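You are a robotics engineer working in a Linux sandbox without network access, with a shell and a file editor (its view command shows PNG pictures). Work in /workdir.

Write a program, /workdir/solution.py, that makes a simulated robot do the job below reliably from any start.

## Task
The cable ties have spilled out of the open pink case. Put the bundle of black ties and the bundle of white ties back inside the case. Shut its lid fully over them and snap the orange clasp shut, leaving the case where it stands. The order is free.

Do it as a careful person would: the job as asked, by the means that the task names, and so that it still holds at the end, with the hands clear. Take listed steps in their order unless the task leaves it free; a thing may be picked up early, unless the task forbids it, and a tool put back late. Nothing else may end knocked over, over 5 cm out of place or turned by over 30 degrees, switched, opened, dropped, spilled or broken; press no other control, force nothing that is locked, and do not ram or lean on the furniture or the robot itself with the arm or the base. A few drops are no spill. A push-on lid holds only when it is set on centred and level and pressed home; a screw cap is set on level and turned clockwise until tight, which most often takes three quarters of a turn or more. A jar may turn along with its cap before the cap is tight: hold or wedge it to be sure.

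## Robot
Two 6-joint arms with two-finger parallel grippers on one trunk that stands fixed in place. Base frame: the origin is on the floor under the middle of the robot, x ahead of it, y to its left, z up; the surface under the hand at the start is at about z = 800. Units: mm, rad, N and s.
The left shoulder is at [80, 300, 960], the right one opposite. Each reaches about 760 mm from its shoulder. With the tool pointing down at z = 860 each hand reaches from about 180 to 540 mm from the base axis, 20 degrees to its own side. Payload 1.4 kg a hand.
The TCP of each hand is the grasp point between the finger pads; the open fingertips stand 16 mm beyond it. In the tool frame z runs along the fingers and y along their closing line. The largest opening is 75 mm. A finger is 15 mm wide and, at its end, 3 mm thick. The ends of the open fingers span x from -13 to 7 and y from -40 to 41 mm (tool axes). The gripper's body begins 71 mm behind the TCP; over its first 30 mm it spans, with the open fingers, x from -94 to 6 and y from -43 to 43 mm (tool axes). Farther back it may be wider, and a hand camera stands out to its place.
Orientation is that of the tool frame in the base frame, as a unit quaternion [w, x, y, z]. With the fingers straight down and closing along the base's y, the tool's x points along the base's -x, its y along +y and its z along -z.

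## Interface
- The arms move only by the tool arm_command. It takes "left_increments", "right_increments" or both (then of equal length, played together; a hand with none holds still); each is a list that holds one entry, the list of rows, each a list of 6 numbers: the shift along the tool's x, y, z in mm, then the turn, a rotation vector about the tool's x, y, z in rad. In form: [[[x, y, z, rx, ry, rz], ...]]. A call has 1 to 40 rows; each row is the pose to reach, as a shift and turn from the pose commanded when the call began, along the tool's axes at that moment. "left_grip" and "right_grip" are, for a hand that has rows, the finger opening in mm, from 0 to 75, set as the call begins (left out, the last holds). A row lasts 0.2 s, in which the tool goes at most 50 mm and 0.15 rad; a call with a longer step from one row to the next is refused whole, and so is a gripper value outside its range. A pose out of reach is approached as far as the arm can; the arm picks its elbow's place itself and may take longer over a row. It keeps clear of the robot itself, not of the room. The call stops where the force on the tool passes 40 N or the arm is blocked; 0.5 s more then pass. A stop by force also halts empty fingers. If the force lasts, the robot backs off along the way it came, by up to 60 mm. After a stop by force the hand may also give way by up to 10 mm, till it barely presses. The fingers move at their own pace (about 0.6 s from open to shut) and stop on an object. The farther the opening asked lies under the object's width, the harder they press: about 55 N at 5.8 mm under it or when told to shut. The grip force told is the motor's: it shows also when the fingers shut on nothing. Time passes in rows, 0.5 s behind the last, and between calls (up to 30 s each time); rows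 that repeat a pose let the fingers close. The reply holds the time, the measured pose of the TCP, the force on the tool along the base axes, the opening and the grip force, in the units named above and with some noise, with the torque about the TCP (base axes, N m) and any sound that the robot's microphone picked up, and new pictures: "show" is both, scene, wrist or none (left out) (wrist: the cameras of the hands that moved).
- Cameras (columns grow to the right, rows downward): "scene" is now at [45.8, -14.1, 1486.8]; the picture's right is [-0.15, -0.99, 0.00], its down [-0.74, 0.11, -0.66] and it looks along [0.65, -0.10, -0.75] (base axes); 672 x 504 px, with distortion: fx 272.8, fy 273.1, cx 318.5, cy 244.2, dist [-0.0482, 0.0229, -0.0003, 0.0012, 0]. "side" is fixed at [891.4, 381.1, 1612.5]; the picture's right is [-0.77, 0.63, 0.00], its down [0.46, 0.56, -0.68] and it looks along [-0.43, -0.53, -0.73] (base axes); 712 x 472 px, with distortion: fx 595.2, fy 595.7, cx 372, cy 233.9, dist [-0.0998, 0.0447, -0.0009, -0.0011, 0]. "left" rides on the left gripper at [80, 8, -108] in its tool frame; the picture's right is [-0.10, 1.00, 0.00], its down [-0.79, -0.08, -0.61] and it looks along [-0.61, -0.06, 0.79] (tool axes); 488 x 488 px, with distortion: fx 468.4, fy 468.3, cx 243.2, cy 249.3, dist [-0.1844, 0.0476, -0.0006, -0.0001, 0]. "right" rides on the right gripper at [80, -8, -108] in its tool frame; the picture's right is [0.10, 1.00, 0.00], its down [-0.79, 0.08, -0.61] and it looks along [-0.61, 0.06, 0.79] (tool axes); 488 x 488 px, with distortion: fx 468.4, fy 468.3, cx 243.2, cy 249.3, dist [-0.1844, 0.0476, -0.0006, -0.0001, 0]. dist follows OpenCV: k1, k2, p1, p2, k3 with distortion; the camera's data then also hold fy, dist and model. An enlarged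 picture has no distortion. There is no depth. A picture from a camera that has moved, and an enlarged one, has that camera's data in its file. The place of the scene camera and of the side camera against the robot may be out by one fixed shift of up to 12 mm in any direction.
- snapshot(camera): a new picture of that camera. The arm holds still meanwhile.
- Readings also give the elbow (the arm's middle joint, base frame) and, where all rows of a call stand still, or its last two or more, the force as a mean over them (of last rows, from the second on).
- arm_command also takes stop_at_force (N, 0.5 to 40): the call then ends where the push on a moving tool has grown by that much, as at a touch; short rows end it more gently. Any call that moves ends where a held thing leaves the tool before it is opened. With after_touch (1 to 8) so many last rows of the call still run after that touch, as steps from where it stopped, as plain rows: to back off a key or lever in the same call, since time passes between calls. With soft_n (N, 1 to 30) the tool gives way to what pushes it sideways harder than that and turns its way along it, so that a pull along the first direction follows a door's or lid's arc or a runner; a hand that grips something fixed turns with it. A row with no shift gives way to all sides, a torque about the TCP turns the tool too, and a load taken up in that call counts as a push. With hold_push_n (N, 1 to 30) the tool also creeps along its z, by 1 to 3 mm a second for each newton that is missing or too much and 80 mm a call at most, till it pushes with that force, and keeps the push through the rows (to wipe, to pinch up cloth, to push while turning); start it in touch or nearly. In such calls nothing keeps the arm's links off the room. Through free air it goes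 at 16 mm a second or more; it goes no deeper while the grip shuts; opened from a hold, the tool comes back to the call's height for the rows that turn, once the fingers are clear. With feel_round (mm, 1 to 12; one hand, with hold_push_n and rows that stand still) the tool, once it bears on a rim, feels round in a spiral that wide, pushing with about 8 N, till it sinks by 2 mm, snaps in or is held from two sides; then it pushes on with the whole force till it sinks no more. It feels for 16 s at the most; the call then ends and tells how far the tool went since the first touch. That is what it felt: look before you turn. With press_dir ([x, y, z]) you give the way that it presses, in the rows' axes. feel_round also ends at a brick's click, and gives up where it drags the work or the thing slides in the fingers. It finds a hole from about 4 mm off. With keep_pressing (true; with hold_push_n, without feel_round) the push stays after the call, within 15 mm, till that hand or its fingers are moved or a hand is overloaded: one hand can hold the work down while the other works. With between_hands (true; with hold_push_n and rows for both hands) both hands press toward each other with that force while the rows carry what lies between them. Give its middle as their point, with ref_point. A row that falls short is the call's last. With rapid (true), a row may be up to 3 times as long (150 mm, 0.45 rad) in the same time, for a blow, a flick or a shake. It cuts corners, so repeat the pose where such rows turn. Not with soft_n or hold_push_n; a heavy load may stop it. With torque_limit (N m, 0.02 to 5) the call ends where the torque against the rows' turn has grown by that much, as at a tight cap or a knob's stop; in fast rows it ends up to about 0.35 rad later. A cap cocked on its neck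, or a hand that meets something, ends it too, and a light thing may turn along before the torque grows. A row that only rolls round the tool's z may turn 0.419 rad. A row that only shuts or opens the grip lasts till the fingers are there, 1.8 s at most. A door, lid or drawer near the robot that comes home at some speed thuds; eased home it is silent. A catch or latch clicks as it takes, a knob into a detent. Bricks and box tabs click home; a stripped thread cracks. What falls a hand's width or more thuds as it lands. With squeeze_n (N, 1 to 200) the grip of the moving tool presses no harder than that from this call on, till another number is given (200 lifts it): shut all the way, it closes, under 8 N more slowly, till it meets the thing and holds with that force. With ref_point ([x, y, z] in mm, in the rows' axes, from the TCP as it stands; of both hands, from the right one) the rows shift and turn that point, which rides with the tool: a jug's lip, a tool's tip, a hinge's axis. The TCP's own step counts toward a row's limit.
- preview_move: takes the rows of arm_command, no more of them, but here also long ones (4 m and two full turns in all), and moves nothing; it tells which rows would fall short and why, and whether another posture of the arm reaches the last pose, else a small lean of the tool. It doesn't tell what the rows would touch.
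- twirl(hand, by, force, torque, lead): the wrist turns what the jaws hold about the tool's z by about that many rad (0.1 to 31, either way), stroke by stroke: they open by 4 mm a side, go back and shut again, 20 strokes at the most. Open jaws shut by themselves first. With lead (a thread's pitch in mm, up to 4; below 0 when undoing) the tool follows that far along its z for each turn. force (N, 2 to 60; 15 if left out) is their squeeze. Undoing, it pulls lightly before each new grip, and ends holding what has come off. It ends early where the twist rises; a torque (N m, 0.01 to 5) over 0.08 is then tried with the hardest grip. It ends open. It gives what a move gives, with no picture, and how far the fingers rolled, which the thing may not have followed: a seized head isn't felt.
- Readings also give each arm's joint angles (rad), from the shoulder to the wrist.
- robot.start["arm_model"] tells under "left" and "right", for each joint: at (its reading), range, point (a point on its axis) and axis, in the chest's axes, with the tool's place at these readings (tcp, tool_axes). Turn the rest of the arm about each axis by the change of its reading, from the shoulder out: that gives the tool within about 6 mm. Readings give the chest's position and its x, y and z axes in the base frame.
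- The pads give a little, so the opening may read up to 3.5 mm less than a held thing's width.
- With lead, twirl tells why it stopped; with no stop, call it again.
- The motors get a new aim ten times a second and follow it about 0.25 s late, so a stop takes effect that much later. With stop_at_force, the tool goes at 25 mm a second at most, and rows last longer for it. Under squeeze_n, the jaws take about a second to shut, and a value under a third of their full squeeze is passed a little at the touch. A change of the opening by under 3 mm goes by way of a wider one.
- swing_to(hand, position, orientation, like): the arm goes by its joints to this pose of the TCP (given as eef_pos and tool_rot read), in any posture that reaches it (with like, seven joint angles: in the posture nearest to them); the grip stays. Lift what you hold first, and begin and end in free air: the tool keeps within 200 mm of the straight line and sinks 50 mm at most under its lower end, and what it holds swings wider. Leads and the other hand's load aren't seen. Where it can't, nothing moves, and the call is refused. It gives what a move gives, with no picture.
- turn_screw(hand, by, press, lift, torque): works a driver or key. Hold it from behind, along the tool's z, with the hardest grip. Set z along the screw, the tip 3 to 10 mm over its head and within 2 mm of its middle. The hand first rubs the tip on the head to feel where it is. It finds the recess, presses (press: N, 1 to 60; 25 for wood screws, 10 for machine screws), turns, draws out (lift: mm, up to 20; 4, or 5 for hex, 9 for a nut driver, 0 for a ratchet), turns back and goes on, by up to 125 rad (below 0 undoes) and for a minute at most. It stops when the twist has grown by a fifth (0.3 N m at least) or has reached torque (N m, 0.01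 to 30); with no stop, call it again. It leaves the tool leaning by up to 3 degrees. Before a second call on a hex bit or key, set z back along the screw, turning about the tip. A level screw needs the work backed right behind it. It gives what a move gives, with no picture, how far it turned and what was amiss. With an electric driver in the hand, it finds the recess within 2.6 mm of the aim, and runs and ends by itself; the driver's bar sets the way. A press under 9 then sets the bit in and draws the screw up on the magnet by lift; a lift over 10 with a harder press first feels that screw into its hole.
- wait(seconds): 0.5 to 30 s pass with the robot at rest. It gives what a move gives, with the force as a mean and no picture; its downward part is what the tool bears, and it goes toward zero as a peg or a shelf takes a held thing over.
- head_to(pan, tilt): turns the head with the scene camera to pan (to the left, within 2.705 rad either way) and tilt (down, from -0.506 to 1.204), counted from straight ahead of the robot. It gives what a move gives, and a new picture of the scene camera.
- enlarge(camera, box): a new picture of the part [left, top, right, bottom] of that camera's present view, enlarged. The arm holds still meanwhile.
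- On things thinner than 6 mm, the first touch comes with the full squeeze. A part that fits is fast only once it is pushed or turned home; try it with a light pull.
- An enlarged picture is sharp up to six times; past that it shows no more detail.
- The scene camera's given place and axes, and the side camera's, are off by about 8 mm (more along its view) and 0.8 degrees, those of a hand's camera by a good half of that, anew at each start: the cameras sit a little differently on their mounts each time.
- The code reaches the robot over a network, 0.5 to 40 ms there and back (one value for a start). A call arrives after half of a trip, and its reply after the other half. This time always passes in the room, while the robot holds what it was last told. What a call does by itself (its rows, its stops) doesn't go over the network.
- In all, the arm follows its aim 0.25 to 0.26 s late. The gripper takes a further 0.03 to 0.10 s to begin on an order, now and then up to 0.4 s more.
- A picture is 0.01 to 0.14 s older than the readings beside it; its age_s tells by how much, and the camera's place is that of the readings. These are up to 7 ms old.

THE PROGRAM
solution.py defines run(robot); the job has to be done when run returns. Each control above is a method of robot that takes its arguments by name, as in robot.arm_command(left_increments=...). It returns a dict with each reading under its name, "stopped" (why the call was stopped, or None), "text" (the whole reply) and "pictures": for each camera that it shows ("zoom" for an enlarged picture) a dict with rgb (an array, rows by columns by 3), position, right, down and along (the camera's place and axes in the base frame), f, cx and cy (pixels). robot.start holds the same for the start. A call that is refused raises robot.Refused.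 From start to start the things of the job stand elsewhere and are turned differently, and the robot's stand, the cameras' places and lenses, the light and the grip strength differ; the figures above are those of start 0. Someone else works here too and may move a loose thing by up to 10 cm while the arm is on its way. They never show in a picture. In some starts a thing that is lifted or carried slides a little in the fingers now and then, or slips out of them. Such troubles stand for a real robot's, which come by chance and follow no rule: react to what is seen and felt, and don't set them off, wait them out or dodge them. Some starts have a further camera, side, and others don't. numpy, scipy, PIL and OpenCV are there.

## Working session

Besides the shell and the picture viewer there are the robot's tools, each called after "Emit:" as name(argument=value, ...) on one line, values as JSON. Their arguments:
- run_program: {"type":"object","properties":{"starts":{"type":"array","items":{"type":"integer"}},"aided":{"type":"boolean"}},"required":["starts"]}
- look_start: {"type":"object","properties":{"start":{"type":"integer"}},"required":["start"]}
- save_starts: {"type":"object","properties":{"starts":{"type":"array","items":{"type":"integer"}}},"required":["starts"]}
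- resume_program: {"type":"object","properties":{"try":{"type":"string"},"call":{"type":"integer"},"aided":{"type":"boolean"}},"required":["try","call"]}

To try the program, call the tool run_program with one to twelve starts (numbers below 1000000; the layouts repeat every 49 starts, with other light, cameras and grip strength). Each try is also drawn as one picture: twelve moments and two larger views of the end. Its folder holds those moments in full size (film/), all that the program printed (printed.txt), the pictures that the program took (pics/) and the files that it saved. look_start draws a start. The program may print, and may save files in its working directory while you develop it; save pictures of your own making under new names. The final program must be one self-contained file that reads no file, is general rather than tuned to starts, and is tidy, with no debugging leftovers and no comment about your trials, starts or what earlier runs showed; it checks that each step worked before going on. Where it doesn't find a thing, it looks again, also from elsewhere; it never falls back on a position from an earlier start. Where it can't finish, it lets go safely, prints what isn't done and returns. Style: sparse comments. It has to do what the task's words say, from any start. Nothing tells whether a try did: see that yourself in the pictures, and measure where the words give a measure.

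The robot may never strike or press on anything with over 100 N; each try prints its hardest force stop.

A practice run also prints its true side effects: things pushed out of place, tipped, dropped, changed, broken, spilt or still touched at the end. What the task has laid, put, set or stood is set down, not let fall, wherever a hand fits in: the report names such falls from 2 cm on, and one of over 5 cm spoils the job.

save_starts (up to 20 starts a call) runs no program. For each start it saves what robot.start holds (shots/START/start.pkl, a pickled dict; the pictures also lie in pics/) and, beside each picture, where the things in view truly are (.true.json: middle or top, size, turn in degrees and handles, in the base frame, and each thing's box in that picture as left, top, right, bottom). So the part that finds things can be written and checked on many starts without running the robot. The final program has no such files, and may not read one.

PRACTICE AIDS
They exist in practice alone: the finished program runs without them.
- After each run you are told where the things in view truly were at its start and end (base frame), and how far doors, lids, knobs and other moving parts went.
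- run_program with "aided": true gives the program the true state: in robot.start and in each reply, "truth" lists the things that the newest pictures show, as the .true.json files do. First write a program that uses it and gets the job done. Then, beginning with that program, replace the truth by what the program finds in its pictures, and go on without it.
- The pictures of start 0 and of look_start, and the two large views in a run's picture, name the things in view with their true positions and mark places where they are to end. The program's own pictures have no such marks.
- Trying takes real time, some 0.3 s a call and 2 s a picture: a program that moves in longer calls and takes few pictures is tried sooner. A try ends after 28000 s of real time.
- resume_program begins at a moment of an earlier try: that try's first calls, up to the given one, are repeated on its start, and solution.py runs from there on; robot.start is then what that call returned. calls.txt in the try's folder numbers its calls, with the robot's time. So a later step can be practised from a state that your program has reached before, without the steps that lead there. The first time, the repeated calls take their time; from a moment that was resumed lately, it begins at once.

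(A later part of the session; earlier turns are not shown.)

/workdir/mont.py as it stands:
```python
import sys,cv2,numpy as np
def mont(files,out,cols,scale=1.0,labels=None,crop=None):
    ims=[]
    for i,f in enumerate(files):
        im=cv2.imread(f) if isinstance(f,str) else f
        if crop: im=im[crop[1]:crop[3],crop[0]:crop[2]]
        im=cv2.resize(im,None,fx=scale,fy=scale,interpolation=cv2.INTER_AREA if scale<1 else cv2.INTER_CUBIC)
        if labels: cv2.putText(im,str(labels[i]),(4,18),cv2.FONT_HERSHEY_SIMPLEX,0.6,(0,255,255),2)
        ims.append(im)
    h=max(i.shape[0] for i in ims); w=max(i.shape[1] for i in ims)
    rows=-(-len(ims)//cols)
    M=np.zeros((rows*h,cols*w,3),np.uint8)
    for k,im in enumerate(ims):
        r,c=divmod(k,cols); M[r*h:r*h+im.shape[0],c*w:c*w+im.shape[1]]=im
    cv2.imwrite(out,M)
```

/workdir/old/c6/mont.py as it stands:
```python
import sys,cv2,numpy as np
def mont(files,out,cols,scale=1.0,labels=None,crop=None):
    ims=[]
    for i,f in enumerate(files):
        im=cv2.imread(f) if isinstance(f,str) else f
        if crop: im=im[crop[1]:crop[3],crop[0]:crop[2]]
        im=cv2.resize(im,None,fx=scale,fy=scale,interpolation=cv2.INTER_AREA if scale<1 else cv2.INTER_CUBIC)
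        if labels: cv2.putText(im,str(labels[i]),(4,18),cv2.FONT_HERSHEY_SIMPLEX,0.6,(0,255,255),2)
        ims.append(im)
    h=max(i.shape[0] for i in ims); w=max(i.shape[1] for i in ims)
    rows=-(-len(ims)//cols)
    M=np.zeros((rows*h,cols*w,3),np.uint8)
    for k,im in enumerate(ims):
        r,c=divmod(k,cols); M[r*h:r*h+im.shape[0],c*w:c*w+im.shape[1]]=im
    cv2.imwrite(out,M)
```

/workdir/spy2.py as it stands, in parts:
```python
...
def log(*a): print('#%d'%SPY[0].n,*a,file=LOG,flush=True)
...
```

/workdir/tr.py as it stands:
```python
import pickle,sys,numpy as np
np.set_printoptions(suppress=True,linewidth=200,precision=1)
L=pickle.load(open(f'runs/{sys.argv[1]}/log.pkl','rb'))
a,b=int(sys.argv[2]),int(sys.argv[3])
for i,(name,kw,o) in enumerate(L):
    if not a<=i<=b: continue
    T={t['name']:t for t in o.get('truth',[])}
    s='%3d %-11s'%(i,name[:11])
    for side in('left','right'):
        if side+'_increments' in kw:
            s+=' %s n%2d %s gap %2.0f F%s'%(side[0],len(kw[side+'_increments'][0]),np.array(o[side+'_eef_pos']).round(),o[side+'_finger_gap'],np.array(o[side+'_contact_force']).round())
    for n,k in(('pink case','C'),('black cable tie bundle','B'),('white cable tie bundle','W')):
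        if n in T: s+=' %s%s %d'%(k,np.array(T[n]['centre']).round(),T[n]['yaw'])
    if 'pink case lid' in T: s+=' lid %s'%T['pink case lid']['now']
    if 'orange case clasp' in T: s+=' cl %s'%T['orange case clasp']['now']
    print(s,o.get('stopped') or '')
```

Emit:
run_program(starts=[1,20,19,25,38,43], aided=true)

```text
start 1: the program ran to its end; ended at 301 s after 113 calls; force stops 0; side effects: none; picture: runs/032_start1/film.png
truly, at the start (base frame, mm): black cable tie bundle middle [377.0, 193.0, 806.0], turned -59.0 degrees; pink case middle [583.0, 24.0, 818.0], turned -28.0 degrees; white cable tie bundle middle [591.0, 147.0, 806.0], turned 3.0 degrees; pink case lid middle [622.0, 97.0, 889.0], turned to 110.0 degrees (shut 0.0, open 110.0); orange case clasp middle [682.0, -29.0, 815.0], turned to 70.0 degrees (shut 0.0, open 70.0); wound stator middle [420.0, -329.0, 824.0], turned 178.0 degrees; wound stator middle [464.0, -330.0, 861.0], turned -92.0 degrees; green pen middle [342.0, 343.0, 804.0], turned -110.0 degrees; wound stator middle [508.0, -329.0, 898.0], turned 179.0 degrees; wound stator middle [419.0, -421.0, 861.0], turned -88.0 degrees; wound stator middle [508.0, -330.0, 824.0], turned -89.0 degrees; wound stator middle [375.0, -422.0, 824.0], turned 179.0 degrees; wound stator middle [463.0, -422.0, 898.0], turned -180.0 degrees; wound stator middle [463.0, -422.0, 824.0], turned 179.0 degrees; wound stator middle [552.0, -329.0, 861.0], turned 179.0 degrees; wound stator middle [507.0, -423.0, 861.0], turned 178.0 degrees
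truly, at the end (base frame, mm): black cable tie bundle middle [599.0, 41.0, 810.0], turned 154.0 degrees; pink case middle [588.0, 22.0, 818.0], turned -29.0 degrees; white cable tie bundle middle [570.0, 122.0, 806.0], turned -22.0 degrees; pink case lid middle [629.0, 93.0, 889.0], turned to 110.0 degrees (shut 0.0, open 110.0); orange case clasp middle [686.0, -34.0, 815.0], turned to 70.0 degrees (shut 0.0, open 70.0); wound stator middle [464.0, -330.0, 861.0], turned -92.0 degrees; wound stator middle [420.0, -329.0, 824.0], turned 178.0 degrees; wound stator middle [508.0, -329.0, 898.0], turned 179.0 degrees; wound stator middle [552.0, -331.0, 935.0], turned 180.0 degrees; wound stator middle [419.0, -421.0, 861.0], turned -88.0 degrees; green pen middle [342.0, 343.0, 804.0], turned -110.0 degrees; wound stator middle [463.0, -422.0, 898.0], turned -180.0 degrees; wound stator middle [375.0, -422.0, 824.0], turned 179.0 degrees; wound stator middle [508.0, -330.0, 824.0], turned -89.0 degrees; wound stator middle [507.0, -421.0, 935.0], turned 179.0 degrees; wound stator middle [552.0, -329.0, 861.0], turned 179.0 degrees
truly, parts that move: pink case lid turns from 0 (shut) to 110 (open) degrees: 110 at the start, 110 to 110 on the way, 110 at the end; orange case clasp turns from 0 (shut) to 70 (open) degrees: 70 at the start, 70 to 70 on the way, 70 at the end; black-grip vice lever turns from 0 (shut) to 100 (open) degrees: 0 at the start, 0 to 0 on the way, 0 at the end; black-grip vice jaw slides from -14 (shut) to 2 (open) mm: -0 at the start, -0 to -0 on the way, -0 at the end
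Stopped: the white bundle was not found. Not done: putting the bundles in, shutting the lid, shutting the clasp.

start 20: the program ran to its end; ended at 319 s after 105 calls; force stops 0; side effects: none; picture: runs/032_start20/film.png
truly, at the start (base frame, mm): black cable tie bundle middle [360.0, 64.0, 806.0], turned 5.0 degrees; pink case middle [692.0, -195.0, 818.0], turned 93.0 degrees; white cable tie bundle middle [575.0, -29.0, 806.0], turned -86.0 degrees; pink case lid middle [610.0, -199.0, 889.0], turned to 110.0 degrees (shut 0.0, open 110.0); orange case clasp middle [686.0, -83.0, 815.0], turned to 70.0 degrees (shut 0.0, open 70.0); wound stator middle [420.0, -379.0, 824.0], turned 178.0 degrees; wound stator middle [464.0, -380.0, 861.0], turned -92.0 degrees; wound stator middle [508.0, -379.0, 898.0], turned 179.0 degrees; green pen middle [342.0, 199.0, 804.0], turned -110.0 degrees; wound stator middle [508.0, -380.0, 824.0], turned -89.0 degrees; wound stator middle [419.0, -471.0, 861.0], turned -88.0 degrees; wound stator middle [552.0, -379.0, 861.0], turned 179.0 degrees; wound stator middle [552.0, -381.0, 935.0], turned 180.0 degrees; wound stator middle [375.0, -472.0, 824.0], turned 179.0 degrees; wound stator middle [463.0, -472.0, 898.0], turned -180.0 degrees; wound stator middle [463.0, -472.0, 824.0], turned 179.0 degrees
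truly, at the end (base frame, mm): black cable tie bundle middle [719.0, -203.0, 810.0], turned -76.0 degrees; pink case middle [698.0, -194.0, 818.0], turned 90.0 degrees; white cable tie bundle middle [716.0, -189.0, 822.0], turned -104.0 degrees; pink case lid middle [698.0, -193.0, 841.0], turned to -0.0 degrees (shut 0.0, open 110.0); orange case clasp middle [697.0, -90.0, 829.0], turned to 0.0 degrees (shut 0.0, open 70.0); wound stator middle [419.0, -471.0, 861.0], turned -88.0 degrees; wound stator middle [463.0, -472.0, 898.0], turned -180.0 degrees; wound stator middle [422.0, -563.0, 898.0], turned 179.0 degrees; wound stator middle [375.0, -472.0, 824.0], turned 179.0 degrees; wound stator middle [379.0, -564.0, 861.0], turned 179.0 degrees; wound stator middle [466.0, -565.0, 935.0], turned 178.0 degrees; wound stator middle [507.0, -471.0, 935.0], turned 179.0 degrees; slotted stator middle [372.0, 550.0, 836.0], turned -149.0 degrees; wound stator middle [335.0, -564.0, 824.0], turned -88.0 degrees; wound stator middle [464.0, -380.0, 861.0], turned -92.0 degrees; wound stator middle [420.0, -379.0, 824.0], turned 178.0 degrees
truly, parts that move: pink case lid turns from 0 (shut) to 110 (open) degrees: 110 at the start, -0 to 110 on the way, -0 at the end; orange case clasp turns from 0 (shut) to 70 (open) degrees: 70 at the start, 0 to 70 on the way, 0 at the end; black-grip vice lever turns from 0 (shut) to 100 (open) degrees: 0 at the start, 0 to 0 on the way, 0 at the end

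start 19: the program ran to its end; ended at 435 s after 141 calls; force stops 0; side effects: none; picture: runs/032_start19/film.png
truly, at the start (base frame, mm): black cable tie bundle middle [385.0, 0.0, 806.0], turned 50.0 degrees; pink case middle [652.0, -156.0, 818.0], turned 70.0 degrees; white cable tie bundle middle [688.0, -9.0, 806.0], turned 180.0 degrees; pink case lid middle [575.0, -126.0, 889.0], turned to 110.0 degrees (shut 0.0, open 110.0); orange case clasp middle [691.0, -51.0, 815.0], turned to 70.0 degrees (shut 0.0, open 70.0); wound stator middle [420.0, -329.0, 824.0], turned 178.0 degrees; wound stator middle [464.0, -330.0, 861.0], turned -92.0 degrees; wound stator middle [508.0, -329.0, 898.0], turned 179.0 degrees; wound stator middle [419.0, -421.0, 861.0], turned -88.0 degrees; wound stator middle [508.0, -330.0, 824.0], turned -89.0 degrees; wound stator middle [375.0, -422.0, 824.0], turned 179.0 degrees; wound stator middle [463.0, -422.0, 898.0], turned -180.0 degrees; wound stator middle [463.0, -422.0, 824.0], turned 179.0 degrees; wound stator middle [552.0, -329.0, 861.0], turned 179.0 degrees; green pen middle [342.0, 171.0, 804.0], turned -110.0 degrees; wound stator middle [552.0, -331.0, 935.0], turned 180.0 degrees
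truly, at the end (base frame, mm): black cable tie bundle middle [683.0, -166.0, 810.0], turned -103.0 degrees; pink case middle [656.0, -159.0, 818.0], turned 69.0 degrees; white cable tie bundle middle [659.0, -164.0, 816.0], turned 77.0 degrees; pink case lid middle [656.0, -158.0, 841.0], turned to -0.0 degrees (shut 0.0, open 110.0); orange case clasp middle [693.0, -62.0, 829.0], turned to 0.0 degrees (shut 0.0, open 70.0); wound stator middle [422.0, -513.0, 898.0], turned 179.0 degrees; wound stator middle [379.0, -514.0, 861.0], turned 179.0 degrees; wound stator middle [466.0, -515.0, 935.0], turned 178.0 degrees; wound stator middle [419.0, -421.0, 861.0], turned -88.0 degrees; wound stator middle [463.0, -422.0, 898.0], turned -180.0 degrees; wound stator middle [335.0, -514.0, 824.0], turned -88.0 degrees; wound stator middle [375.0, -422.0, 824.0], turned 179.0 degrees; wound stator middle [509.0, -514.0, 972.0], turned 180.0 degrees; wound stator middle [507.0, -421.0, 935.0], turned 179.0 degrees; wound stator middle [408.0, -606.0, 898.0], turned 180.0 degrees; wound stator middle [364.0, -605.0, 861.0], turned -179.0 degrees
truly, parts that move: pink case lid turns from 0 (shut) to 110 (open) degrees: 110 at the start, -0 to 110 on the way, -0 at the end; orange case clasp turns from 0 (shut) to 70 (open) degrees: 70 at the start, 0 to 70 on the way, 0 at the end; black-grip vice lever turns from 0 (shut) to 100 (open) degrees: 0 at the start, 0 to 0 on the way, 0 at the end; black-grip vice jaw slides from -14 (shut) to 2 (open) mm: -0 at the start, -0 to -0 on the way, -0 at the end

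start 25: the program ran to its end; ended at 457 s after 161 calls; force stops 0; side effects: none; picture: runs/032_start25/film.png
truly, at the start (base frame, mm): black cable tie bundle middle [438.0, -15.0, 806.0], turned -9.0 degrees; pink case middle [620.0, -163.0, 818.0], turned -1.0 degrees; white cable tie bundle middle [690.0, 34.0, 806.0], turned -109.0 degrees; pink case lid middle [622.0, -80.0, 889.0], turned to 110.0 degrees (shut 0.0, open 110.0); orange case clasp middle [732.0, -164.0, 815.0], turned to 70.0 degrees (shut 0.0, open 70.0); wound stator middle [420.0, -329.0, 824.0], turned 178.0 degrees; wound stator middle [464.0, -330.0, 861.0], turned -92.0 degrees; green pen middle [342.0, 240.0, 804.0], turned -110.0 degrees; wound stator middle [508.0, -329.0, 898.0], turned 179.0 degrees; wound stator middle [419.0, -421.0, 861.0], turned -88.0 degrees; wound stator middle [508.0, -330.0, 824.0], turned -89.0 degrees; wound stator middle [375.0, -422.0, 824.0], turned 179.0 degrees; wound stator middle [463.0, -422.0, 898.0], turned -180.0 degrees; wound stator middle [463.0, -422.0, 824.0], turned 179.0 degrees; wound stator middle [552.0, -329.0, 861.0], turned 179.0 degrees; wound stator middle [507.0, -423.0, 861.0], turned 178.0 degrees
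truly, at the end (base frame, mm): black cable tie bundle middle [620.0, -186.0, 810.0], turned 0.0 degrees; pink case middle [617.0, -171.0, 818.0], turned 1.0 degrees; white cable tie bundle middle [615.0, -148.0, 810.0], turned -179.0 degrees; pink case lid middle [618.0, -172.0, 841.0], turned to -0.0 degrees (shut 0.0, open 110.0); orange case clasp middle [722.0, -170.0, 829.0], turned to 0.0 degrees (shut 0.0, open 70.0); wound stator middle [422.0, -513.0, 898.0], turned 179.0 degrees; wound stator middle [379.0, -514.0, 861.0], turned 179.0 degrees; wound stator middle [466.0, -515.0, 935.0], turned 178.0 degrees; wound stator middle [419.0, -421.0, 861.0], turned -88.0 degrees; wound stator middle [463.0, -422.0, 898.0], turned -180.0 degrees; wound stator middle [335.0, -514.0, 824.0], turned -88.0 degrees; wound stator middle [375.0, -422.0, 824.0], turned 179.0 degrees; wound stator middle [509.0, -514.0, 972.0], turned 180.0 degrees; wound stator middle [408.0, -606.0, 898.0], turned 180.0 degrees; wound stator middle [507.0, -421.0, 935.0], turned 179.0 degrees; wound stator middle [364.0, -605.0, 861.0], turned -179.0 degrees
truly, parts that move: pink case lid turns from 0 (shut) to 110 (open) degrees: 110 at the start, -0 to 110 on the way, -0 at the end; orange case clasp turns from 0 (shut) to 70 (open) degrees: 70 at the start, 0 to 70 on the way, 0 at the end; black-grip vice lever turns from 0 (shut) to 100 (open) degrees: 0 at the start, 0 to 0 on the way, 0 at the end; black-grip vice jaw slides from -14 (shut) to 2 (open) mm: -0 at the start, -0 to -0 on the way, -0 at the end

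start 38: the program ran to its end; ended at 480 s after 140 calls; force stops 0; side effects: none; picture: runs/032_start38/film.png
truly, at the start (base frame, mm): black cable tie bundle middle [374.0, 176.0, 806.0], turned 36.0 degrees; pink case middle [524.0, 2.0, 818.0], turned 109.0 degrees; white cable tie bundle middle [727.0, 148.0, 806.0], turned 69.0 degrees; pink case lid middle [445.0, -23.0, 889.0], turned to 110.0 degrees (shut 0.0, open 110.0); orange case clasp middle [488.0, 109.0, 815.0], turned to 70.0 degrees (shut 0.0, open 70.0); wound stator middle [420.0, -329.0, 824.0], turned 178.0 degrees; wound stator middle [464.0, -330.0, 861.0], turned -92.0 degrees; wound stator middle [508.0, -329.0, 898.0], turned 179.0 degrees; wound stator middle [419.0, -421.0, 861.0], turned -88.0 degrees; wound stator middle [508.0, -330.0, 824.0], turned -89.0 degrees; green pen middle [342.0, 379.0, 804.0], turned -110.0 degrees; wound stator middle [375.0, -422.0, 824.0], turned 179.0 degrees; wound stator middle [463.0, -422.0, 898.0], turned -180.0 degrees; wound stator middle [463.0, -422.0, 824.0], turned 179.0 degrees; wound stator middle [552.0, -329.0, 861.0], turned 179.0 degrees; wound stator middle [552.0, -331.0, 935.0], turned 180.0 degrees
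truly, at the end (base frame, mm): black cable tie bundle middle [549.0, 6.0, 810.0], turned 109.0 degrees; pink case middle [524.0, 2.0, 818.0], turned 109.0 degrees; white cable tie bundle middle [727.0, 148.0, 806.0], turned 69.0 degrees; pink case lid middle [445.0, -23.0, 889.0], turned to 110.0 degrees (shut 0.0, open 110.0); orange case clasp middle [488.0, 109.0, 815.0], turned to 70.0 degrees (shut 0.0, open 70.0); wound stator middle [422.0, -513.0, 898.0], turned 179.0 degrees; wound stator middle [379.0, -514.0, 861.0], turned 179.0 degrees; wound stator middle [466.0, -515.0, 935.0], turned 178.0 degrees; wound stator middle [419.0, -421.0, 861.0], turned -88.0 degrees; wound stator middle [463.0, -422.0, 898.0], turned -180.0 degrees; wound stator middle [335.0, -514.0, 824.0], turned -88.0 degrees; wound stator middle [375.0, -422.0, 824.0], turned 179.0 degrees; wound stator middle [507.0, -421.0, 935.0], turned 179.0 degrees; wound stator middle [509.0, -514.0, 972.0], turned 180.0 degrees; green pen middle [342.0, 379.0, 804.0], turned -110.0 degrees; wound stator middle [408.0, -606.0, 898.0], turned 180.0 degrees
truly, parts that move: pink case lid turns from 0 (shut) to 110 (open) degrees: 110 at the start, 110 to 110 on the way, 110 at the end; orange case clasp turns from 0 (shut) to 70 (open) degrees: 70 at the start, 70 to 70 on the way, 70 at the end; black-grip vice lever turns from 0 (shut) to 100 (open) degrees: 0 at the start, 0 to 0 on the way, 0 at the end; black-grip vice jaw slides from -14 (shut) to 2 (open) mm: -0 at the start, -0 to -0 on the way, -0 at the end
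Stopped: the white bundle is not in the case. Not done: putting the bundles in, shutting the lid, shutting the clasp.

start 43: the program ran to its end; ended at 384 s after 138 calls; force stops 0; side effects: none; picture: runs/032_start43/film.png
truly, at the start (base frame, mm): black cable tie bundle middle [324.0, 48.0, 806.0], turned 12.0 degrees; pink case middle [598.0, -207.0, 818.0], turned 7.0 degrees; white cable tie bundle middle [732.0, -56.0, 806.0], turned -69.0 degrees; pink case lid middle [590.0, -125.0, 889.0], turned to 110.0 degrees (shut 0.0, open 110.0); orange case clasp middle [710.0, -194.0, 815.0], turned to 70.0 degrees (shut 0.0, open 70.0); wound stator middle [420.0, -329.0, 824.0], turned 178.0 degrees; wound stator middle [464.0, -330.0, 861.0], turned -92.0 degrees; wound stator middle [508.0, -329.0, 898.0], turned 179.0 degrees; wound stator middle [419.0, -421.0, 861.0], turned -88.0 degrees; wound stator middle [508.0, -330.0, 824.0], turned -89.0 degrees; wound stator middle [375.0, -422.0, 824.0], turned 179.0 degrees; wound stator middle [463.0, -422.0, 898.0], turned -180.0 degrees; wound stator middle [463.0, -422.0, 824.0], turned 179.0 degrees; green pen middle [342.0, 178.0, 804.0], turned -110.0 degrees; wound stator middle [552.0, -329.0, 861.0], turned 179.0 degrees; wound stator middle [507.0, -423.0, 861.0], turned 178.0 degrees
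truly, at the end (base frame, mm): black cable tie bundle middle [599.0, -225.0, 810.0], turned 6.0 degrees; pink case middle [597.0, -207.0, 818.0], turned 7.0 degrees; white cable tie bundle middle [597.0, -183.0, 810.0], turned 7.0 degrees; pink case lid middle [598.0, -208.0, 841.0], turned to -0.0 degrees (shut 0.0, open 110.0); orange case clasp middle [701.0, -195.0, 829.0], turned to 0.0 degrees (shut 0.0, open 70.0); wound stator middle [422.0, -513.0, 898.0], turned 179.0 degrees; wound stator middle [379.0, -514.0, 861.0], turned 179.0 degrees; wound stator middle [466.0, -515.0, 935.0], turned 178.0 degrees; wound stator middle [419.0, -421.0, 861.0], turned -88.0 degrees; wound stator middle [335.0, -514.0, 824.0], turned -88.0 degrees; wound stator middle [463.0, -422.0, 898.0], turned -180.0 degrees; wound stator middle [375.0, -422.0, 824.0], turned 179.0 degrees; wound stator middle [509.0, -514.0, 972.0], turned 180.0 degrees; wound stator middle [408.0, -606.0, 898.0], turned 180.0 degrees; wound stator middle [507.0, -421.0, 935.0], turned 179.0 degrees; wound stator middle [364.0, -605.0, 861.0], turned -179.0 degrees
truly, parts that move: pink case lid turns from 0 (shut) to 110 (open) degrees: 110 at the start, -0 to 110 on the way, -0 at the end; orange case clasp turns from 0 (shut) to 70 (open) degrees: 70 at the start, 0 to 70 on the way, 0 at the end; black-grip vice lever turns from 0 (shut) to 100 (open) degrees: 0 at the start, 0 to 0 on the way, 0 at the end; black-grip vice jaw slides from -14 (shut) to 2 (open) mm: -0 at the start, -0 to -0 on the way, -0 at the end
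```

```bash
cd /workdir; grep -v "survey.* 0\.[0-4][0-9]*$" runs/032_start1/log.txt | sed -n '9,60p' | cut -c1-150; echo -----; grep -v "survey.* 0\.[0-4][0-9]*$" runs/032_start38/log.txt | sed -n '12,50p'| cut -c1-150
```

```text
#25 look case 608 1.0 [ 0.8 -0.1  0. ] [110.2  69.9] gaze -0.77
#25 lay [ 0.15 21.56  0.    0.05  0.    0.27  0.01] 1.3917089858590326 INHAND [1. 2. 2.] yaw 0 tilt 70
#28 in place 0.019
#33 release 24.8 [-0.6 -0.7 -3.2] INHAND [6. 1. 2.] yaw 1 tilt 14
#35 plan_look right  5.2
#38 look case 716 1.0 [-1.5 -3.2  0. ] [109.7  70.7] gaze -0.84
#38 inside black [-1.6 24.2  9. ] 3 0.76 TRUE [ 1. 23. 10.] yaw 3 tilt 0
#38 inside white [-89.9 -52.   42. ] -45 0.12 TRUE [-51. 112.   6.] yaw 31 tilt 0
#41 plan_look right  5.3
#44 look case 724 1.0 [-1.8 -0.8  0. ] [108.5  71.3] gaze -0.83
#44 inside black [-0.4 23.5  9. ] 3 0.81 TRUE [ 1. 23. 10.] yaw 3 tilt 0
#44 inside white [-96.9 -37.8  37.1] -59 0.12 TRUE [-51. 112.   6.] yaw 31 tilt 0
#44 plan_look right  3.8
#47 look for white [77.2 55.4  0. ] 0.16
#47 plan_look left  4.8
#51 look case 588 0.99 [-0.  -0.1  0. ] [110.1  71. ] gaze -0.8
#54 look case 588 1.0 [0.9 1.4 0. ] [109.8  71. ] gaze -0.83
#57 look for white [-61.6  -4.6   0. ] 0.87
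#57 plan_carry left [-56.    -0.88   0.03  -0.45   0.36  -0.07  20.76  10.86   0.     0.01   0.01   0.41] 20.1
#60 look for white [-2. -4.  0.] 0.86
#60 exact [-56.    -0.88  -0.05  -0.45   0.38   1.6  -21.13   0.    -0.05   0.07  -0.     0.03] 19.5
#66 gripped 24.7 [ 3.5 -2.   4.1]
#68    !! stopped in row 2 (left hand): the held thing left the tool; the commanded pose is now the measured one {}
#70 plan_look right  5.0
#74 look case 680 1.0 [-1.5  3.1  0. ] [111.6  71.6] gaze -0.76
#74 inside black [-0.1 22.7  9. ] 4 0.81 TRUE [ 0. 22. 10.] yaw 3 tilt 0
#74 inside white [-67.4 -62.7  32.3] -20 0.09 TRUE [-64.  79.   6.] yaw 7 tilt 0
#74 plan_look right  6.6
#77 look for white [-10.4   0.7   0. ] 0.31
#77 plan_look left  7.8
#81 look for white [-93.  -28.2   0. ] 0.45
#84 look for white [-1.7  0.2  0. ] 0.51
#84 plan_look right  1.7
#88 look for white [ 54.7 -62.9   0. ] 0.17
#88 plan_look right  7.0
#91 look for white [-83.8  34.6   0. ] 0.09
#91 plan_look right  3.1
#94 look for white [-106.7   29.8    0. ] 0.16
#94 plan_look right  5.1
#97 look for white [-50.7 127.8   0. ] 0.24
#97 plan_look right  9.5
#100 look for white [ 67.4 137.1   0. ] 0.29
#100 plan_look right  3.5
#103 look for white [ 42.9 -78.1   0. ] 0.16
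#103 plan_look right  1.4
#106 look for white [ 67.8 -44.    0. ] 0.15
#106 plan_look right  4.2
#109 look for white [ 99.5 124.5   0. ] 0.15
#109 plan_look right  1.5
#112 look for white [ 53.  -65.7   0. ] 0.17
-----
#25 plan_carry right [ -4.93  -0.54  -0.01  -0.09   0.23   0.09 -20.84   0.     0.02  -0.02  -0.22   0.18] 4.3
#28 look for black [0.8 2.2 0. ] 0.88
#28 exact [ -4.99  -0.54   0.    -0.     0.24  -0.1  -20.98   0.     0.01  -0.    -0.22   0.29] 2.9
#36 gripped 25.0 [1.5 0.8 0.2]
#40 look case 628 1.0 [ 5.4 -5.6  0. ] [109.6  69.1] gaze -0.94
#40 lay [ -0.1  -21.02   0.    -0.    -0.    -0.2    0.29] 0.849216094940908 INHAND [ 1. -9.  2.] yaw 0 tilt 50
#43 in place 0.027
#48 release 25.0 [-0.8  0.9 -0. ] INHAND [ 4. -8.  2.] yaw 0 tilt 11
#50 plan_look right  6.5
#53 look case 684 0.99 [-3.   3.5  0. ] [110.5  69.6] gaze -0.83
#53 inside black [ -2.7 -25.3   9. ] 0 0.81 TRUE [ -4. -25.  10.] yaw 0 tilt 0
#53 inside white [100.  -46.5   6. ] 44 0.09 TRUE [  72. -239.    6.] yaw -40 tilt 0
#53 plan_carry left [35.29 -1.   -0.25 -0.45  0.04  0.74 26.85  1.9  -0.12  0.14 -0.18  0.59] 182.6
#57 look case 1064 0.99 [0. 0. 0.] [109.2  69.8] gaze -0.82
#60 look case 1012 1.0 [0.4 0.8 0. ] [109.5  71.2] gaze -0.81
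#60 plan_carry left [37.45 -1.   -0.25 -0.45  0.18  0.99 26.33  1.23 -0.07  0.14 -0.38  0.54] 175.4
#60 plan_move left [ 56.    -0.87  -0.25  -0.45   0.86 -96.01 -19.01   0.69] 187.4
#60 plan_drag left [ -0.21  -0.64 187.93   0.8   -0.     1.37] 23.7
#60 after draw [534.22 175.9  806.  ] 6.146362753856088
#63 look for white [ 5.7 -1.8  0. ] 0.7
#68 survey white [719.26 143.02 806.  ] 0.76
#68 plan_carry left [31.3  -1.   -0.25 -0.45  0.16  0.   26.33  2.19 -0.07  0.14 -0.38  0.57] 179.9
#68 plan_move left [  56.     -0.88   -0.25   -0.45    0.73 -100.     -9.75    1.44] 188.5
#68 plan_drag left [  0.01  -0.11 113.5    0.68   0.    -1.9 ] 23.8
#68 after draw [612.48 104.53 806.  ] 10.057138044320828
#71 look for white [ 7.3 -9.   0. ] 0.73
#76 survey white [719.26 143.02 806.  ] 0.76
#76 plan_carry left [40.7  -1.   -0.25 -0.45  0.24  3.47 21.64  0.73 -0.05  0.15 -0.1   0.54] 180.5
#76 plan_move left [  56.     -0.88   -0.25   -0.45    0.73 -100.     -9.75    1.44] 188.5
#76 plan_drag left [  0.06  -0.11 113.66   0.68   0.01  -1.9 ] 23.8
#76 after draw [612.35 104.44 806.  ] 9.478649651865418
#79 look for white [ 7.  -8.9  0. ] 0.73
#84 survey white [719.26 143.02 806.  ] 0.75
#84 plan_carry left [31.3  -1.   -0.25 -0.45  0.16  0.   26.33  2.19 -0.07  0.14 -0.38  0.57] 180.1
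#84 plan_move left [  56.     -0.88   -0.25   -0.45    0.73 -100.     -9.75    1.44] 188.5
#84 plan_drag left [  0.01  -0.11 113.5    0.68   0.    -1.9 ] 23.8
#84 after draw [612.48 104.53 806.  ] 10.057138044320828
#87 look for white [ 7.2 -8.8  0. ] 0.72
#92 survey white [719.26 143.02 806.  ] 0.75
```

```bash
cd /workdir && for s in 20 19 25 43; do echo "-- $s"; grep -E "gripped|release|lay |inside|hook|after|exact|slide|lid " runs/032_start$s/log.txt | cut -c1-140; done
```

```text
-- 20
#13 exact [  1.51  -0.34  -0.05  -0.01   0.32  -0.03 -21.3    8.41  -0.17  -0.    -0.5    0.46] 11.3
#17 gripped 25.1 [-0.5  0.   0.1]
#21 lay [ -0.76 -21.91   9.94   0.23   0.02   0.62   0.62] 11.326325966902322 INHAND [-1. -0. -4.] yaw -1 tilt 51
#30 release 25.0 [1.1 0.3 2.3] INHAND [16.  2.  1.] yaw 0 tilt 35
#35 inside black [ -9.9 -20.4   9. ] 14 0.8 TRUE [ -9. -21.  10.] yaw 14 tilt 0
#35 inside white [73.6 55.3  6. ] 1 0.1 TRUE [172. 108.   6.] yaw 1 tilt 0
#38 exact [ 21.48  -0.54  -0.07  -0.24   0.09   0.52 -21.17   0.45  -0.27  -0.11  -0.4    0.15] 14.7
#44 gripped 24.9 [ 0.9  0.7 -0.5]
#48 lay [  2.7  -20.86   2.57  -0.3   -0.09  -0.4    0.02] 9.710483662681787 INHAND [ 5. -1. -7.] yaw 0 tilt 66
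#57 release 24.9 [2.3 0.7 2.7] INHAND [-3. -7.  0.] yaw -1 tilt 25
#62 inside black [-11.1 -20.8   9. ] 16 0.23 TRUE [ -9. -21.  10.] yaw 14 tilt 0
#62 inside white [  7.  -24.2   9. ] -14 0.32 TRUE [  5. -18.  22.] yaw -14 tilt 0
#65 plan_lid right [45.02 23.96  0.3   0.77  0.01  1.53] 5.3
#74 lid -0.06387526961579201 case d[4. 2. 0.] dyaw -2.0 tilt 0 lid -0.0 clasp 70.0
#89 clasp 1.28 69.50129675498685 case d[4. 3. 0.] dyaw -2.0 tilt 0 lid -0.0 clasp 70.0
#89 hook [12.    1.1  -0.01 -1.38] 3 0.6000455614513112
#100 clasp 0.48 0.38858006028996545 case d[6. 1. 0.] dyaw -3.0 tilt 0 lid -0.0 clasp 0.0
#105 clasp in survey 1.2801081750787329 case d[6. 1. 0.] dyaw -3.0 tilt 0 lid -0.0 clasp 0.0
-- 19
#13 exact [  0.02   0.01  -0.01  -0.02   0.12  -2.13 -21.36   0.     0.08   0.     0.48   0.85] 3.0
#18 gripped 25.1 [-3.1  1.2  1.4]
#25 lay [  0.11 -20.54   0.     0.07   0.     0.45   0.89] 2.1767207652724454 INHAND [11. -7. -3.] yaw 0 tilt 25
#34 release 25.1 [-0.9  0.   1.5] INHAND [13.  7. -1.] yaw 0 tilt 25
#39 inside black [  0.3 -25.6   9. ] 7 0.82 TRUE [  2. -26.  10.] yaw 6 tilt 0
#39 inside white [-93.1  62.7   6. ] 33 0.13 TRUE [150.  16.   6.] yaw -70 tilt 0
#39 after move [429.86  -0.1  806.  ] 10.088855155766252
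#48 gripped 0.2 [ 1.   0.2 -4.6]
#58 after move [430.16  -0.13 806.  ] 10.164145634882678
#70 gripped 25.2 [1.2 0.8 1.7]
#83 exact [  0.36  -0.03  -0.     0.     0.37  -0.12 -20.36  12.81   0.09   0.     0.47   0.64] 8.5
#87 gripped 24.9 [ 1.6 -1.2  1.9]
#94 lay [ -1.61 -12.35   1.14   0.12  -0.     0.46   0.64] 6.539050917473613 INHAND [11. -7. -3.] yaw 0 tilt 22
#101 release 24.9 [ 4.4 -0.3  3.2] INHAND [14.  6. -1.] yaw 0 tilt 28
#106 inside black [-95.2   7.9   6. ] 90 0.12 TRUE [  2. -28.  10.] yaw 8 tilt 0
#106 inside white [  4.5 -11.5   9. ] 6 0.41 TRUE [-4. -6. 16.] yaw 8 tilt 36
#109 plan_lid right [-45.06  24.1    0.36   0.65  -0.09  -0.03] 3.9
#118 lid 0.022511603655127624 case d[ 3. -2.  0.] dyaw 0.0 tilt 0 lid -0.0 clasp 70.0
#127 clasp 1.67 71.44927825676095 case d[ 3. -2.  0.] dyaw 0.0 tilt 0 lid -0.0 clasp 70.0
#127 hook [10.7   1.1  -0.13 -1.43] 8 0.8817714667544464
#136 clasp 0.67 0.8431711565453639 case d[ 4. -3.  0.] dyaw -1.0 tilt 0 lid -0.0 clasp 0.0
#141 clasp in survey 1.096665322533523 case d[ 4. -3.  0.] dyaw -1.0 tilt 0 lid -0.0 clasp 0.0
-- 25
#13 exact [  0.82   0.53   0.    -0.08   0.79   0.06 -19.46   0.02  -0.14   0.01   0.09   0.59] 3.7
#19 gripped 25.2 [0.5 1.4 2.9]
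#23 lay [ -0.11 -18.56   0.    -0.02   0.     0.09   0.6 ] 0.8395677927607034 INHAND [ 5.  4. -7.] yaw 1 tilt 53
#32 release 24.8 [ 0.1 -0.7  0.8] INHAND [  4. -12.   1.] yaw 0 tilt 5
#37 inside black [  6.6 -16.3   9. ] -1 0.79 TRUE [  2. -16.  10.] yaw 0 tilt 0
#37 inside white [-67.5  56.2  37.1] 36 0.16 TRUE [ 67. 198.   6.] yaw 72 tilt 0
#44 after draw [504.95   7.84 806.  ] 5.854300366854966
#58 exact [38.97 -0.59  0.01 -0.08  0.26 -6.1  23.95  0.05 -0.02 -0.    0.26  0.45] 7.9
#64 gripped 25.5 [1.1 1.5 1.9]
#68 lay [-3.53 23.95  0.05 -0.01 -0.    0.28  0.48] 2.574022469220293 INHAND [-6.  1. -8.] yaw 2 tilt 45
#77 release 25.1 [ 0.5 -0.9  0.1] INHAND [-5.  7. -4.] yaw 1 tilt 16
#82 inside black [  5.6 -15.3   9. ] 0 0.81 TRUE [  2. -15.  10.] yaw 0 tilt 0
#82 inside white [-2.1 24.2  9. ] 1 0.83 TRUE [-2. 24. 10.] yaw 0 tilt 0
#85 plan_lid right [-46.02  23.79   0.66   0.3   -0.03   0.38] 4.3
#94 lid -0.1625939320368138 case d[ 1. -5.  0.] dyaw 0.0 tilt 0 lid -0.0 clasp 70.0
#94 slide [-42.3 -15.5   0. ] case d[ 1. -5.  0.] dyaw 0.0 tilt 0 lid -0.0 clasp 70.0
#104 slide [-9.7 -7.1  0. ] case d[-32. -14.   0.] dyaw 1.0 tilt 0 lid -0.0 clasp 70.0
#114 slide [ 3.5 -3.5  0. ] case d[-45. -17.   0.] dyaw 2.0 tilt 0 lid -0.0 clasp 70.0
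#122 clasp 2.35 75.42110497217982 case d[-45. -17.   0.] dyaw 2.0 tilt 0 lid -0.0 clasp 70.0
#122 hook [ 9.13  0.65 -0.18  1.68] 47 2.1477431240866656
#132 clasp 1.88 30.889485348018912 case d[-50. -18.   0.] dyaw 2.0 tilt 0 lid -0.0 clasp 31.4
#132 hook [12.    0.81 -0.01 -0.33] 8 1.418646979030457
#144 clasp 0.69 1.1387702426320034 case d[-53. -18.   0.] dyaw 2.0 tilt 0 lid -0.0 clasp 0.0
#149 clasp in survey -1.2235245092266547 case d[-53. -18.   0.] dyaw 2.0 tilt 0 lid -0.0 clasp 0.0
#149 slide [53.5 12.9  0. ] case d[-53. -18.   0.] dyaw 2.0 tilt 0 lid -0.0 clasp 0.0
#161 slide [3.6 2.7 0. ] case d[-3. -8.  0.] dyaw 2.0 tilt 0 lid -0.0 clasp 0.0
-- 43
#13 exact [ -2.87  -0.39   0.    -0.03   0.23   0.05 -20.05   0.    -0.     0.01  -0.13   0.48] 2.7
#21 gripped 24.9 [0.3 1.8 1.4]
#25 lay [  0.11 -20.05   0.    -0.     0.    -0.16   0.4 ] 0.7864229887371447 INHAND [ 13. -19.   6.] yaw 0 tilt 23
#31 release 24.9 [-0.9 -0.1 -0.9] INHAND [ -1. -23.  -4.] yaw -1 tilt 10
#36 inside black [  2.9 -17.5   9. ] 0 0.87 TRUE [  0. -17.  10.] yaw 0 tilt 0
#36 inside white [-71.7 -60.9   6. ] -22 0.08 TRUE [149. 136.   6.] yaw -75 tilt 0
#43 after draw [571.45  -3.11 806.  ] 7.561732180884483
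#59 exact [ 0.41  0.83 -0.16  0.08  0.86  0.32 20.8   0.   -0.02 -0.   -0.    0.79] 6.7
#65 gripped 25.6 [ 0.1  0.3 -1.7]
#69 lay [-0.14 21.34  0.04  0.01 -0.   -0.    1.  ] 0.8826042901316379 INHAND [-16.   9.  19.] yaw -2 tilt 57
#76 release 24.9 [-0.1  0.3  0.9] INHAND [-1. 24.  1.] yaw -2 tilt 5
#81 inside black [  2.5 -17.5   9. ] 0 0.88 TRUE [  0. -17.  10.] yaw 0 tilt 0
#81 inside white [ 5.3 24.1  9. ] 0 0.85 TRUE [ 2. 25. 10.] yaw 0 tilt 0
#84 plan_lid right [-43.76  22.76   0.4    0.1   -0.29  -1.9 ] 5.0
#93 lid -0.36574387554010773 case d[ 0. -1.  0.] dyaw 0.0 tilt 0 lid -0.0 clasp 70.0
#93 slide [-44.    9.5   0. ] case d[ 0. -1.  0.] dyaw 0.0 tilt 0 lid -0.0 clasp 70.0
#102 slide [ 0.5 10.1  0. ] case d[-45.   0.   0.] dyaw 0.0 tilt 0 lid -0.0 clasp 70.0
#111 clasp 2.69 74.77690752370769 case d[-44.   0.   0.] dyaw 0.0 tilt 0 lid -0.0 clasp 70.0
#111 hook [12.    0.55 -0.3   1.61] 25 2.0330357207652345
#123 clasp 1.82 -0.4319447453967088 case d[-45.  -1.   0.] dyaw 0.0 tilt 0 lid -0.0 clasp 0.0
#128 clasp in survey -0.599999080461305 case d[-45.   0.   0.] dyaw 0.0 tilt 0 lid -0.0 clasp 0.0
#128 slide [45.   0.7  0. ] case d[-45.   0.   0.] dyaw 0.0 tilt 0 lid -0.0 clasp 0.0
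#138 slide [ 0.6 -0.4  0. ] case d[-1.  0.  0.] dyaw 0.0 tilt 0 lid -0.0 clasp 0.0
```

```bash
cd /workdir && python3 tr.py 032_start38 63 68 | cut -c1-170; python3 - <<'E'
import pickle
L=pickle.load(open('/workdir/runs/032_start38/log.pkl','rb'))
for i in (64,65): print(L[i][2]['text'][:700]); print()
E
python3 tr.py 032_start19 42 50 | cut -c1-170;  python3 tr.py 032_start1 60 69 | cut -c1-170
```

```text
 63 snapshot    C[524.   2. 818.] 109 B[549.   6. 810.] 109 W[727. 148. 806.] 69 lid 110.0 cl 70.0 
 64 arm_command l n 5 [721. 154. 859.] gap  0 F[-13.   3.   0.] C[524.   2. 818.] 109 B[549.   6. 810.] 109 W[727. 148. 806.] 69 lid 110.0 cl 70.0 
 65 arm_command l n 2 [702. 157. 904.] gap  0 F[11. -3. -0.] C[524.   2. 818.] 109 B[549.   6. 810.] 109 W[727. 148. 806.] 69 lid 110.0 cl 70.0 
 66 arm_command l n21 [ 257.  434. 1076.] gap  0 F[3. 1. 3.] C[524.   2. 818.] 109 B[549.   6. 810.] 109 W[727. 148. 806.] 69 lid 110.0 cl 70.0 
 67 head_to     C[524.   2. 818.] 109 B[549.   6. 810.] 109 W[727. 148. 806.] 69 lid 110.0 cl 70.0 
 68 enlarge     C[524.   2. 818.] 109 B[549.   6. 810.] 109 W[727. 148. 806.] 69 lid 110.0 cl 70.0 
time_s: 157.7
left_eef_pos: [721.4, 154.1, 858.6]
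left_tool_rot: [0.331, 0.646, 0.657, 0.204]
left_contact_force: [-13.4, 3.4, 0.0]
left_moment: [0.07, -0.06, -0.03]
left_finger_gap: 0.0
left_grip_force: 38.5
left_joint angles: [0.291, 1.171, 0.0, 0.754, 0.419, 1.618, -1.283]
left_elbow: [311.5, 223.7, 1062.0]
right_eef_pos: [252.4, -432.3, 1078.0]
right_tool_rot: [0.209, 0.288, 0.932, -0.063]
right_contact_force: [0.8, 0.5, 0.7]
right_moment: [-0.07, 0.01, 0.02]
right_finger_gap: 74.8
right_grip_force: 0.1
right_joint angles: [-0.606, -0.305, 0.0, 1.7, 1.309, 1.566, -0.005]
right_elbow: [11.7, -264.2, 1210.0]
left joints allow a turn about the tool's z of: [0.698, -0.524]
chest position: [0

time_s: 158.6
left_eef_pos: [702.1, 157.2, 903.8]
left_tool_rot: [0.332, 0.647, 0.656, 0.204]
left_contact_force: [10.9, -3.3, -0.2]
left_moment: [-0.02, -0.08, -0.02]
left_finger_gap: 0.0
left_grip_force: 38.3
left_joint angles: [0.295, 1.005, 0.0, 0.894, 0.443, 1.62, -1.281]
left_elbow: [291.0, 228.7, 1099.6]
right_eef_pos: [252.4, -432.3, 1078.0]
right_tool_rot: [0.209, 0.288, 0.932, -0.063]
right_contact_force: [1.4, 0.3, 0.7]
right_moment: [-0.02, -0.01, 0.01]
right_finger_gap: 74.8
right_grip_force: 0.1
right_joint angles: [-0.606, -0.305, 0.0, 1.7, 1.309, 1.566, -0.005]
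right_elbow: [11.7, -264.2, 1210.0]
left joints allow a turn about the tool's z of: [0.698, -3.316]
chest position: 

 42 snapshot    C[ 652. -156.  818.] 70 B[ 677. -163.  810.] -104 W[688.  -9. 806.] 180 lid 110.0 cl 70.0 
 43 arm_command r n21 [596.   8. 886.] gap 46 F[3. 3. 1.] C[ 652. -156.  818.] 70 B[ 677. -163.  810.] -104 W[713.  -6. 806.] 180 lid 110.0 cl 70.0 
 44 arm_command r n 4 [614.   3. 842.] gap 46 F[-8. -5.  2.] C[ 652. -156.  818.] 70 B[ 677. -163.  810.] -104 W[759.  -1. 806.] 180 lid 110.0 cl 70.0 
 45 arm_command r n 1 [614.   3. 841.] gap 46 F[-7. -5.  1.] C[ 652. -156.  818.] 70 B[ 677. -163.  810.] -104 W[759.  -1. 806.] 180 lid 110.0 cl 70.0 
 46 arm_command r n 3 [620.   4. 834.] gap 46 F[-8. -6.  3.] C[ 652. -157.  818.] 69 B[ 677. -164.  810.] -104 W[759.  -1. 806.] 180 lid 110.0 cl 70.0 
 47 arm_command r n 1 [622.   5. 834.] gap 46 F[7. 7. 2.] C[ 653. -157.  818.] 69 B[ 677. -164.  810.] -104 W[759.  -1. 806.] 180 lid 110.0 cl 70.0 
 48 arm_command r n 2 [620.   2. 825.] gap  0 F[2. 3. 0.] C[ 653. -157.  818.] 69 B[ 677. -165.  810.] -104 W[759.  -1. 806.] 180 lid 110.0 cl 70.0 
 49 arm_command r n 4 [593.   8. 873.] gap  0 F[-1. -2. -1.] C[ 653. -157.  818.] 69 B[ 677. -165.  810.] -104 W[759.  -1. 806.] 180 lid 110.0 cl 70.0 
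 50 arm_command r n28 [ 254. -433. 1078.] gap  0 F[ 4. -1.  4.] C[ 653. -157.  818.] 69 B[ 677. -165.  810.] -104 W[759.  -1. 806.] 180 lid 110.0 cl 70.0 
 60 snapshot    C[583.  24. 818.] -28 B[595.  44. 810.] 155 W[591. 147. 806.] 3 lid 110.0 cl 70.0 
 61 arm_command l n14 [502. 155. 884.] gap 46 F[ 6. -3. -1.] C[583.  24. 818.] -28 B[595.  44. 810.] 155 W[591. 147. 806.] 3 lid 110.0 cl 70.0 
 62 arm_command l n 4 [521. 148. 840.] gap 46 F[-4.  1.  2.] C[583.  24. 818.] -28 B[595.  44. 810.] 155 W[591. 147. 806.] 3 lid 110.0 cl 70.0 
 63 arm_command l n 1 [521. 147. 840.] gap 46 F[-2.  2.  3.] C[583.  24. 818.] -28 B[595.  44. 810.] 155 W[591. 147. 806.] 3 lid 110.0 cl 70.0 
 64 arm_command l n 1 [522. 146. 841.] gap 46 F[-2.  2. -1.] C[583.  24. 818.] -28 B[595.  43. 810.] 155 W[591. 147. 806.] 3 lid 110.0 cl 70.0 
 65 arm_command l n 3 [526. 143. 832.] gap 46 F[-1.  1.  3.] C[586.  21. 818.] -28 B[597.  42. 810.] 155 W[591. 147. 806.] 3 lid 110.0 cl 70.0 
 66 arm_command l n 2 [529. 141. 834.] gap 25 F[-0. -0.  2.] C[588.  22. 818.] -29 B[599.  41. 810.] 154 W[595. 118. 809.] -24 lid 110.0 cl 70.0 
 67 arm_command l n 4 [503. 153. 885.] gap  0 F[ 3. -3. -1.] C[588.  22. 818.] -29 B[599.  41. 810.] 154 W[570. 122. 806.] -22 lid 110.0 cl 70.0 
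 68 arm_command l n14 [506. 156. 890.] gap  0 F[2. 0. 3.] C[588.  22. 818.] -29 B[599.  41. 810.] 154 W[570. 122. 806.] -22 lid 110.0 cl 70.0 stopped in row 2 (left hand)
 69 head_to     C[588.  22. 818.] -29 B[599.  41. 810.] 154 W[570. 122. 806.] -22 lid 110.0 cl 70.0 
```

```bash
cd /workdir && cat > pic.py <<'E'
import pickle,sys,cv2,numpy as np
from mont import mont
ims=[];lab=[]
for a in sys.argv[3:]:
    run,ns=a.split(':'); L=pickle.load(open(f'runs/{run}/log.pkl','rb'))
    for n in ns.split(','):
        P=L[int(n)][2]['pictures']; im=list(P.values())[0]['rgb'][...,::-1].copy(); ims.append(cv2.resize(im,None,fx=488/im.shape[0],fy=488/im.shape[0])); lab.append(run[9:]+'#'+n)
mont(ims,'v/pic.png',int(sys.argv[1]),float(sys.argv[2]),lab)
E
python3 pic.py 3 1 032_start1:57,81,84
```

```text
(no output)
```

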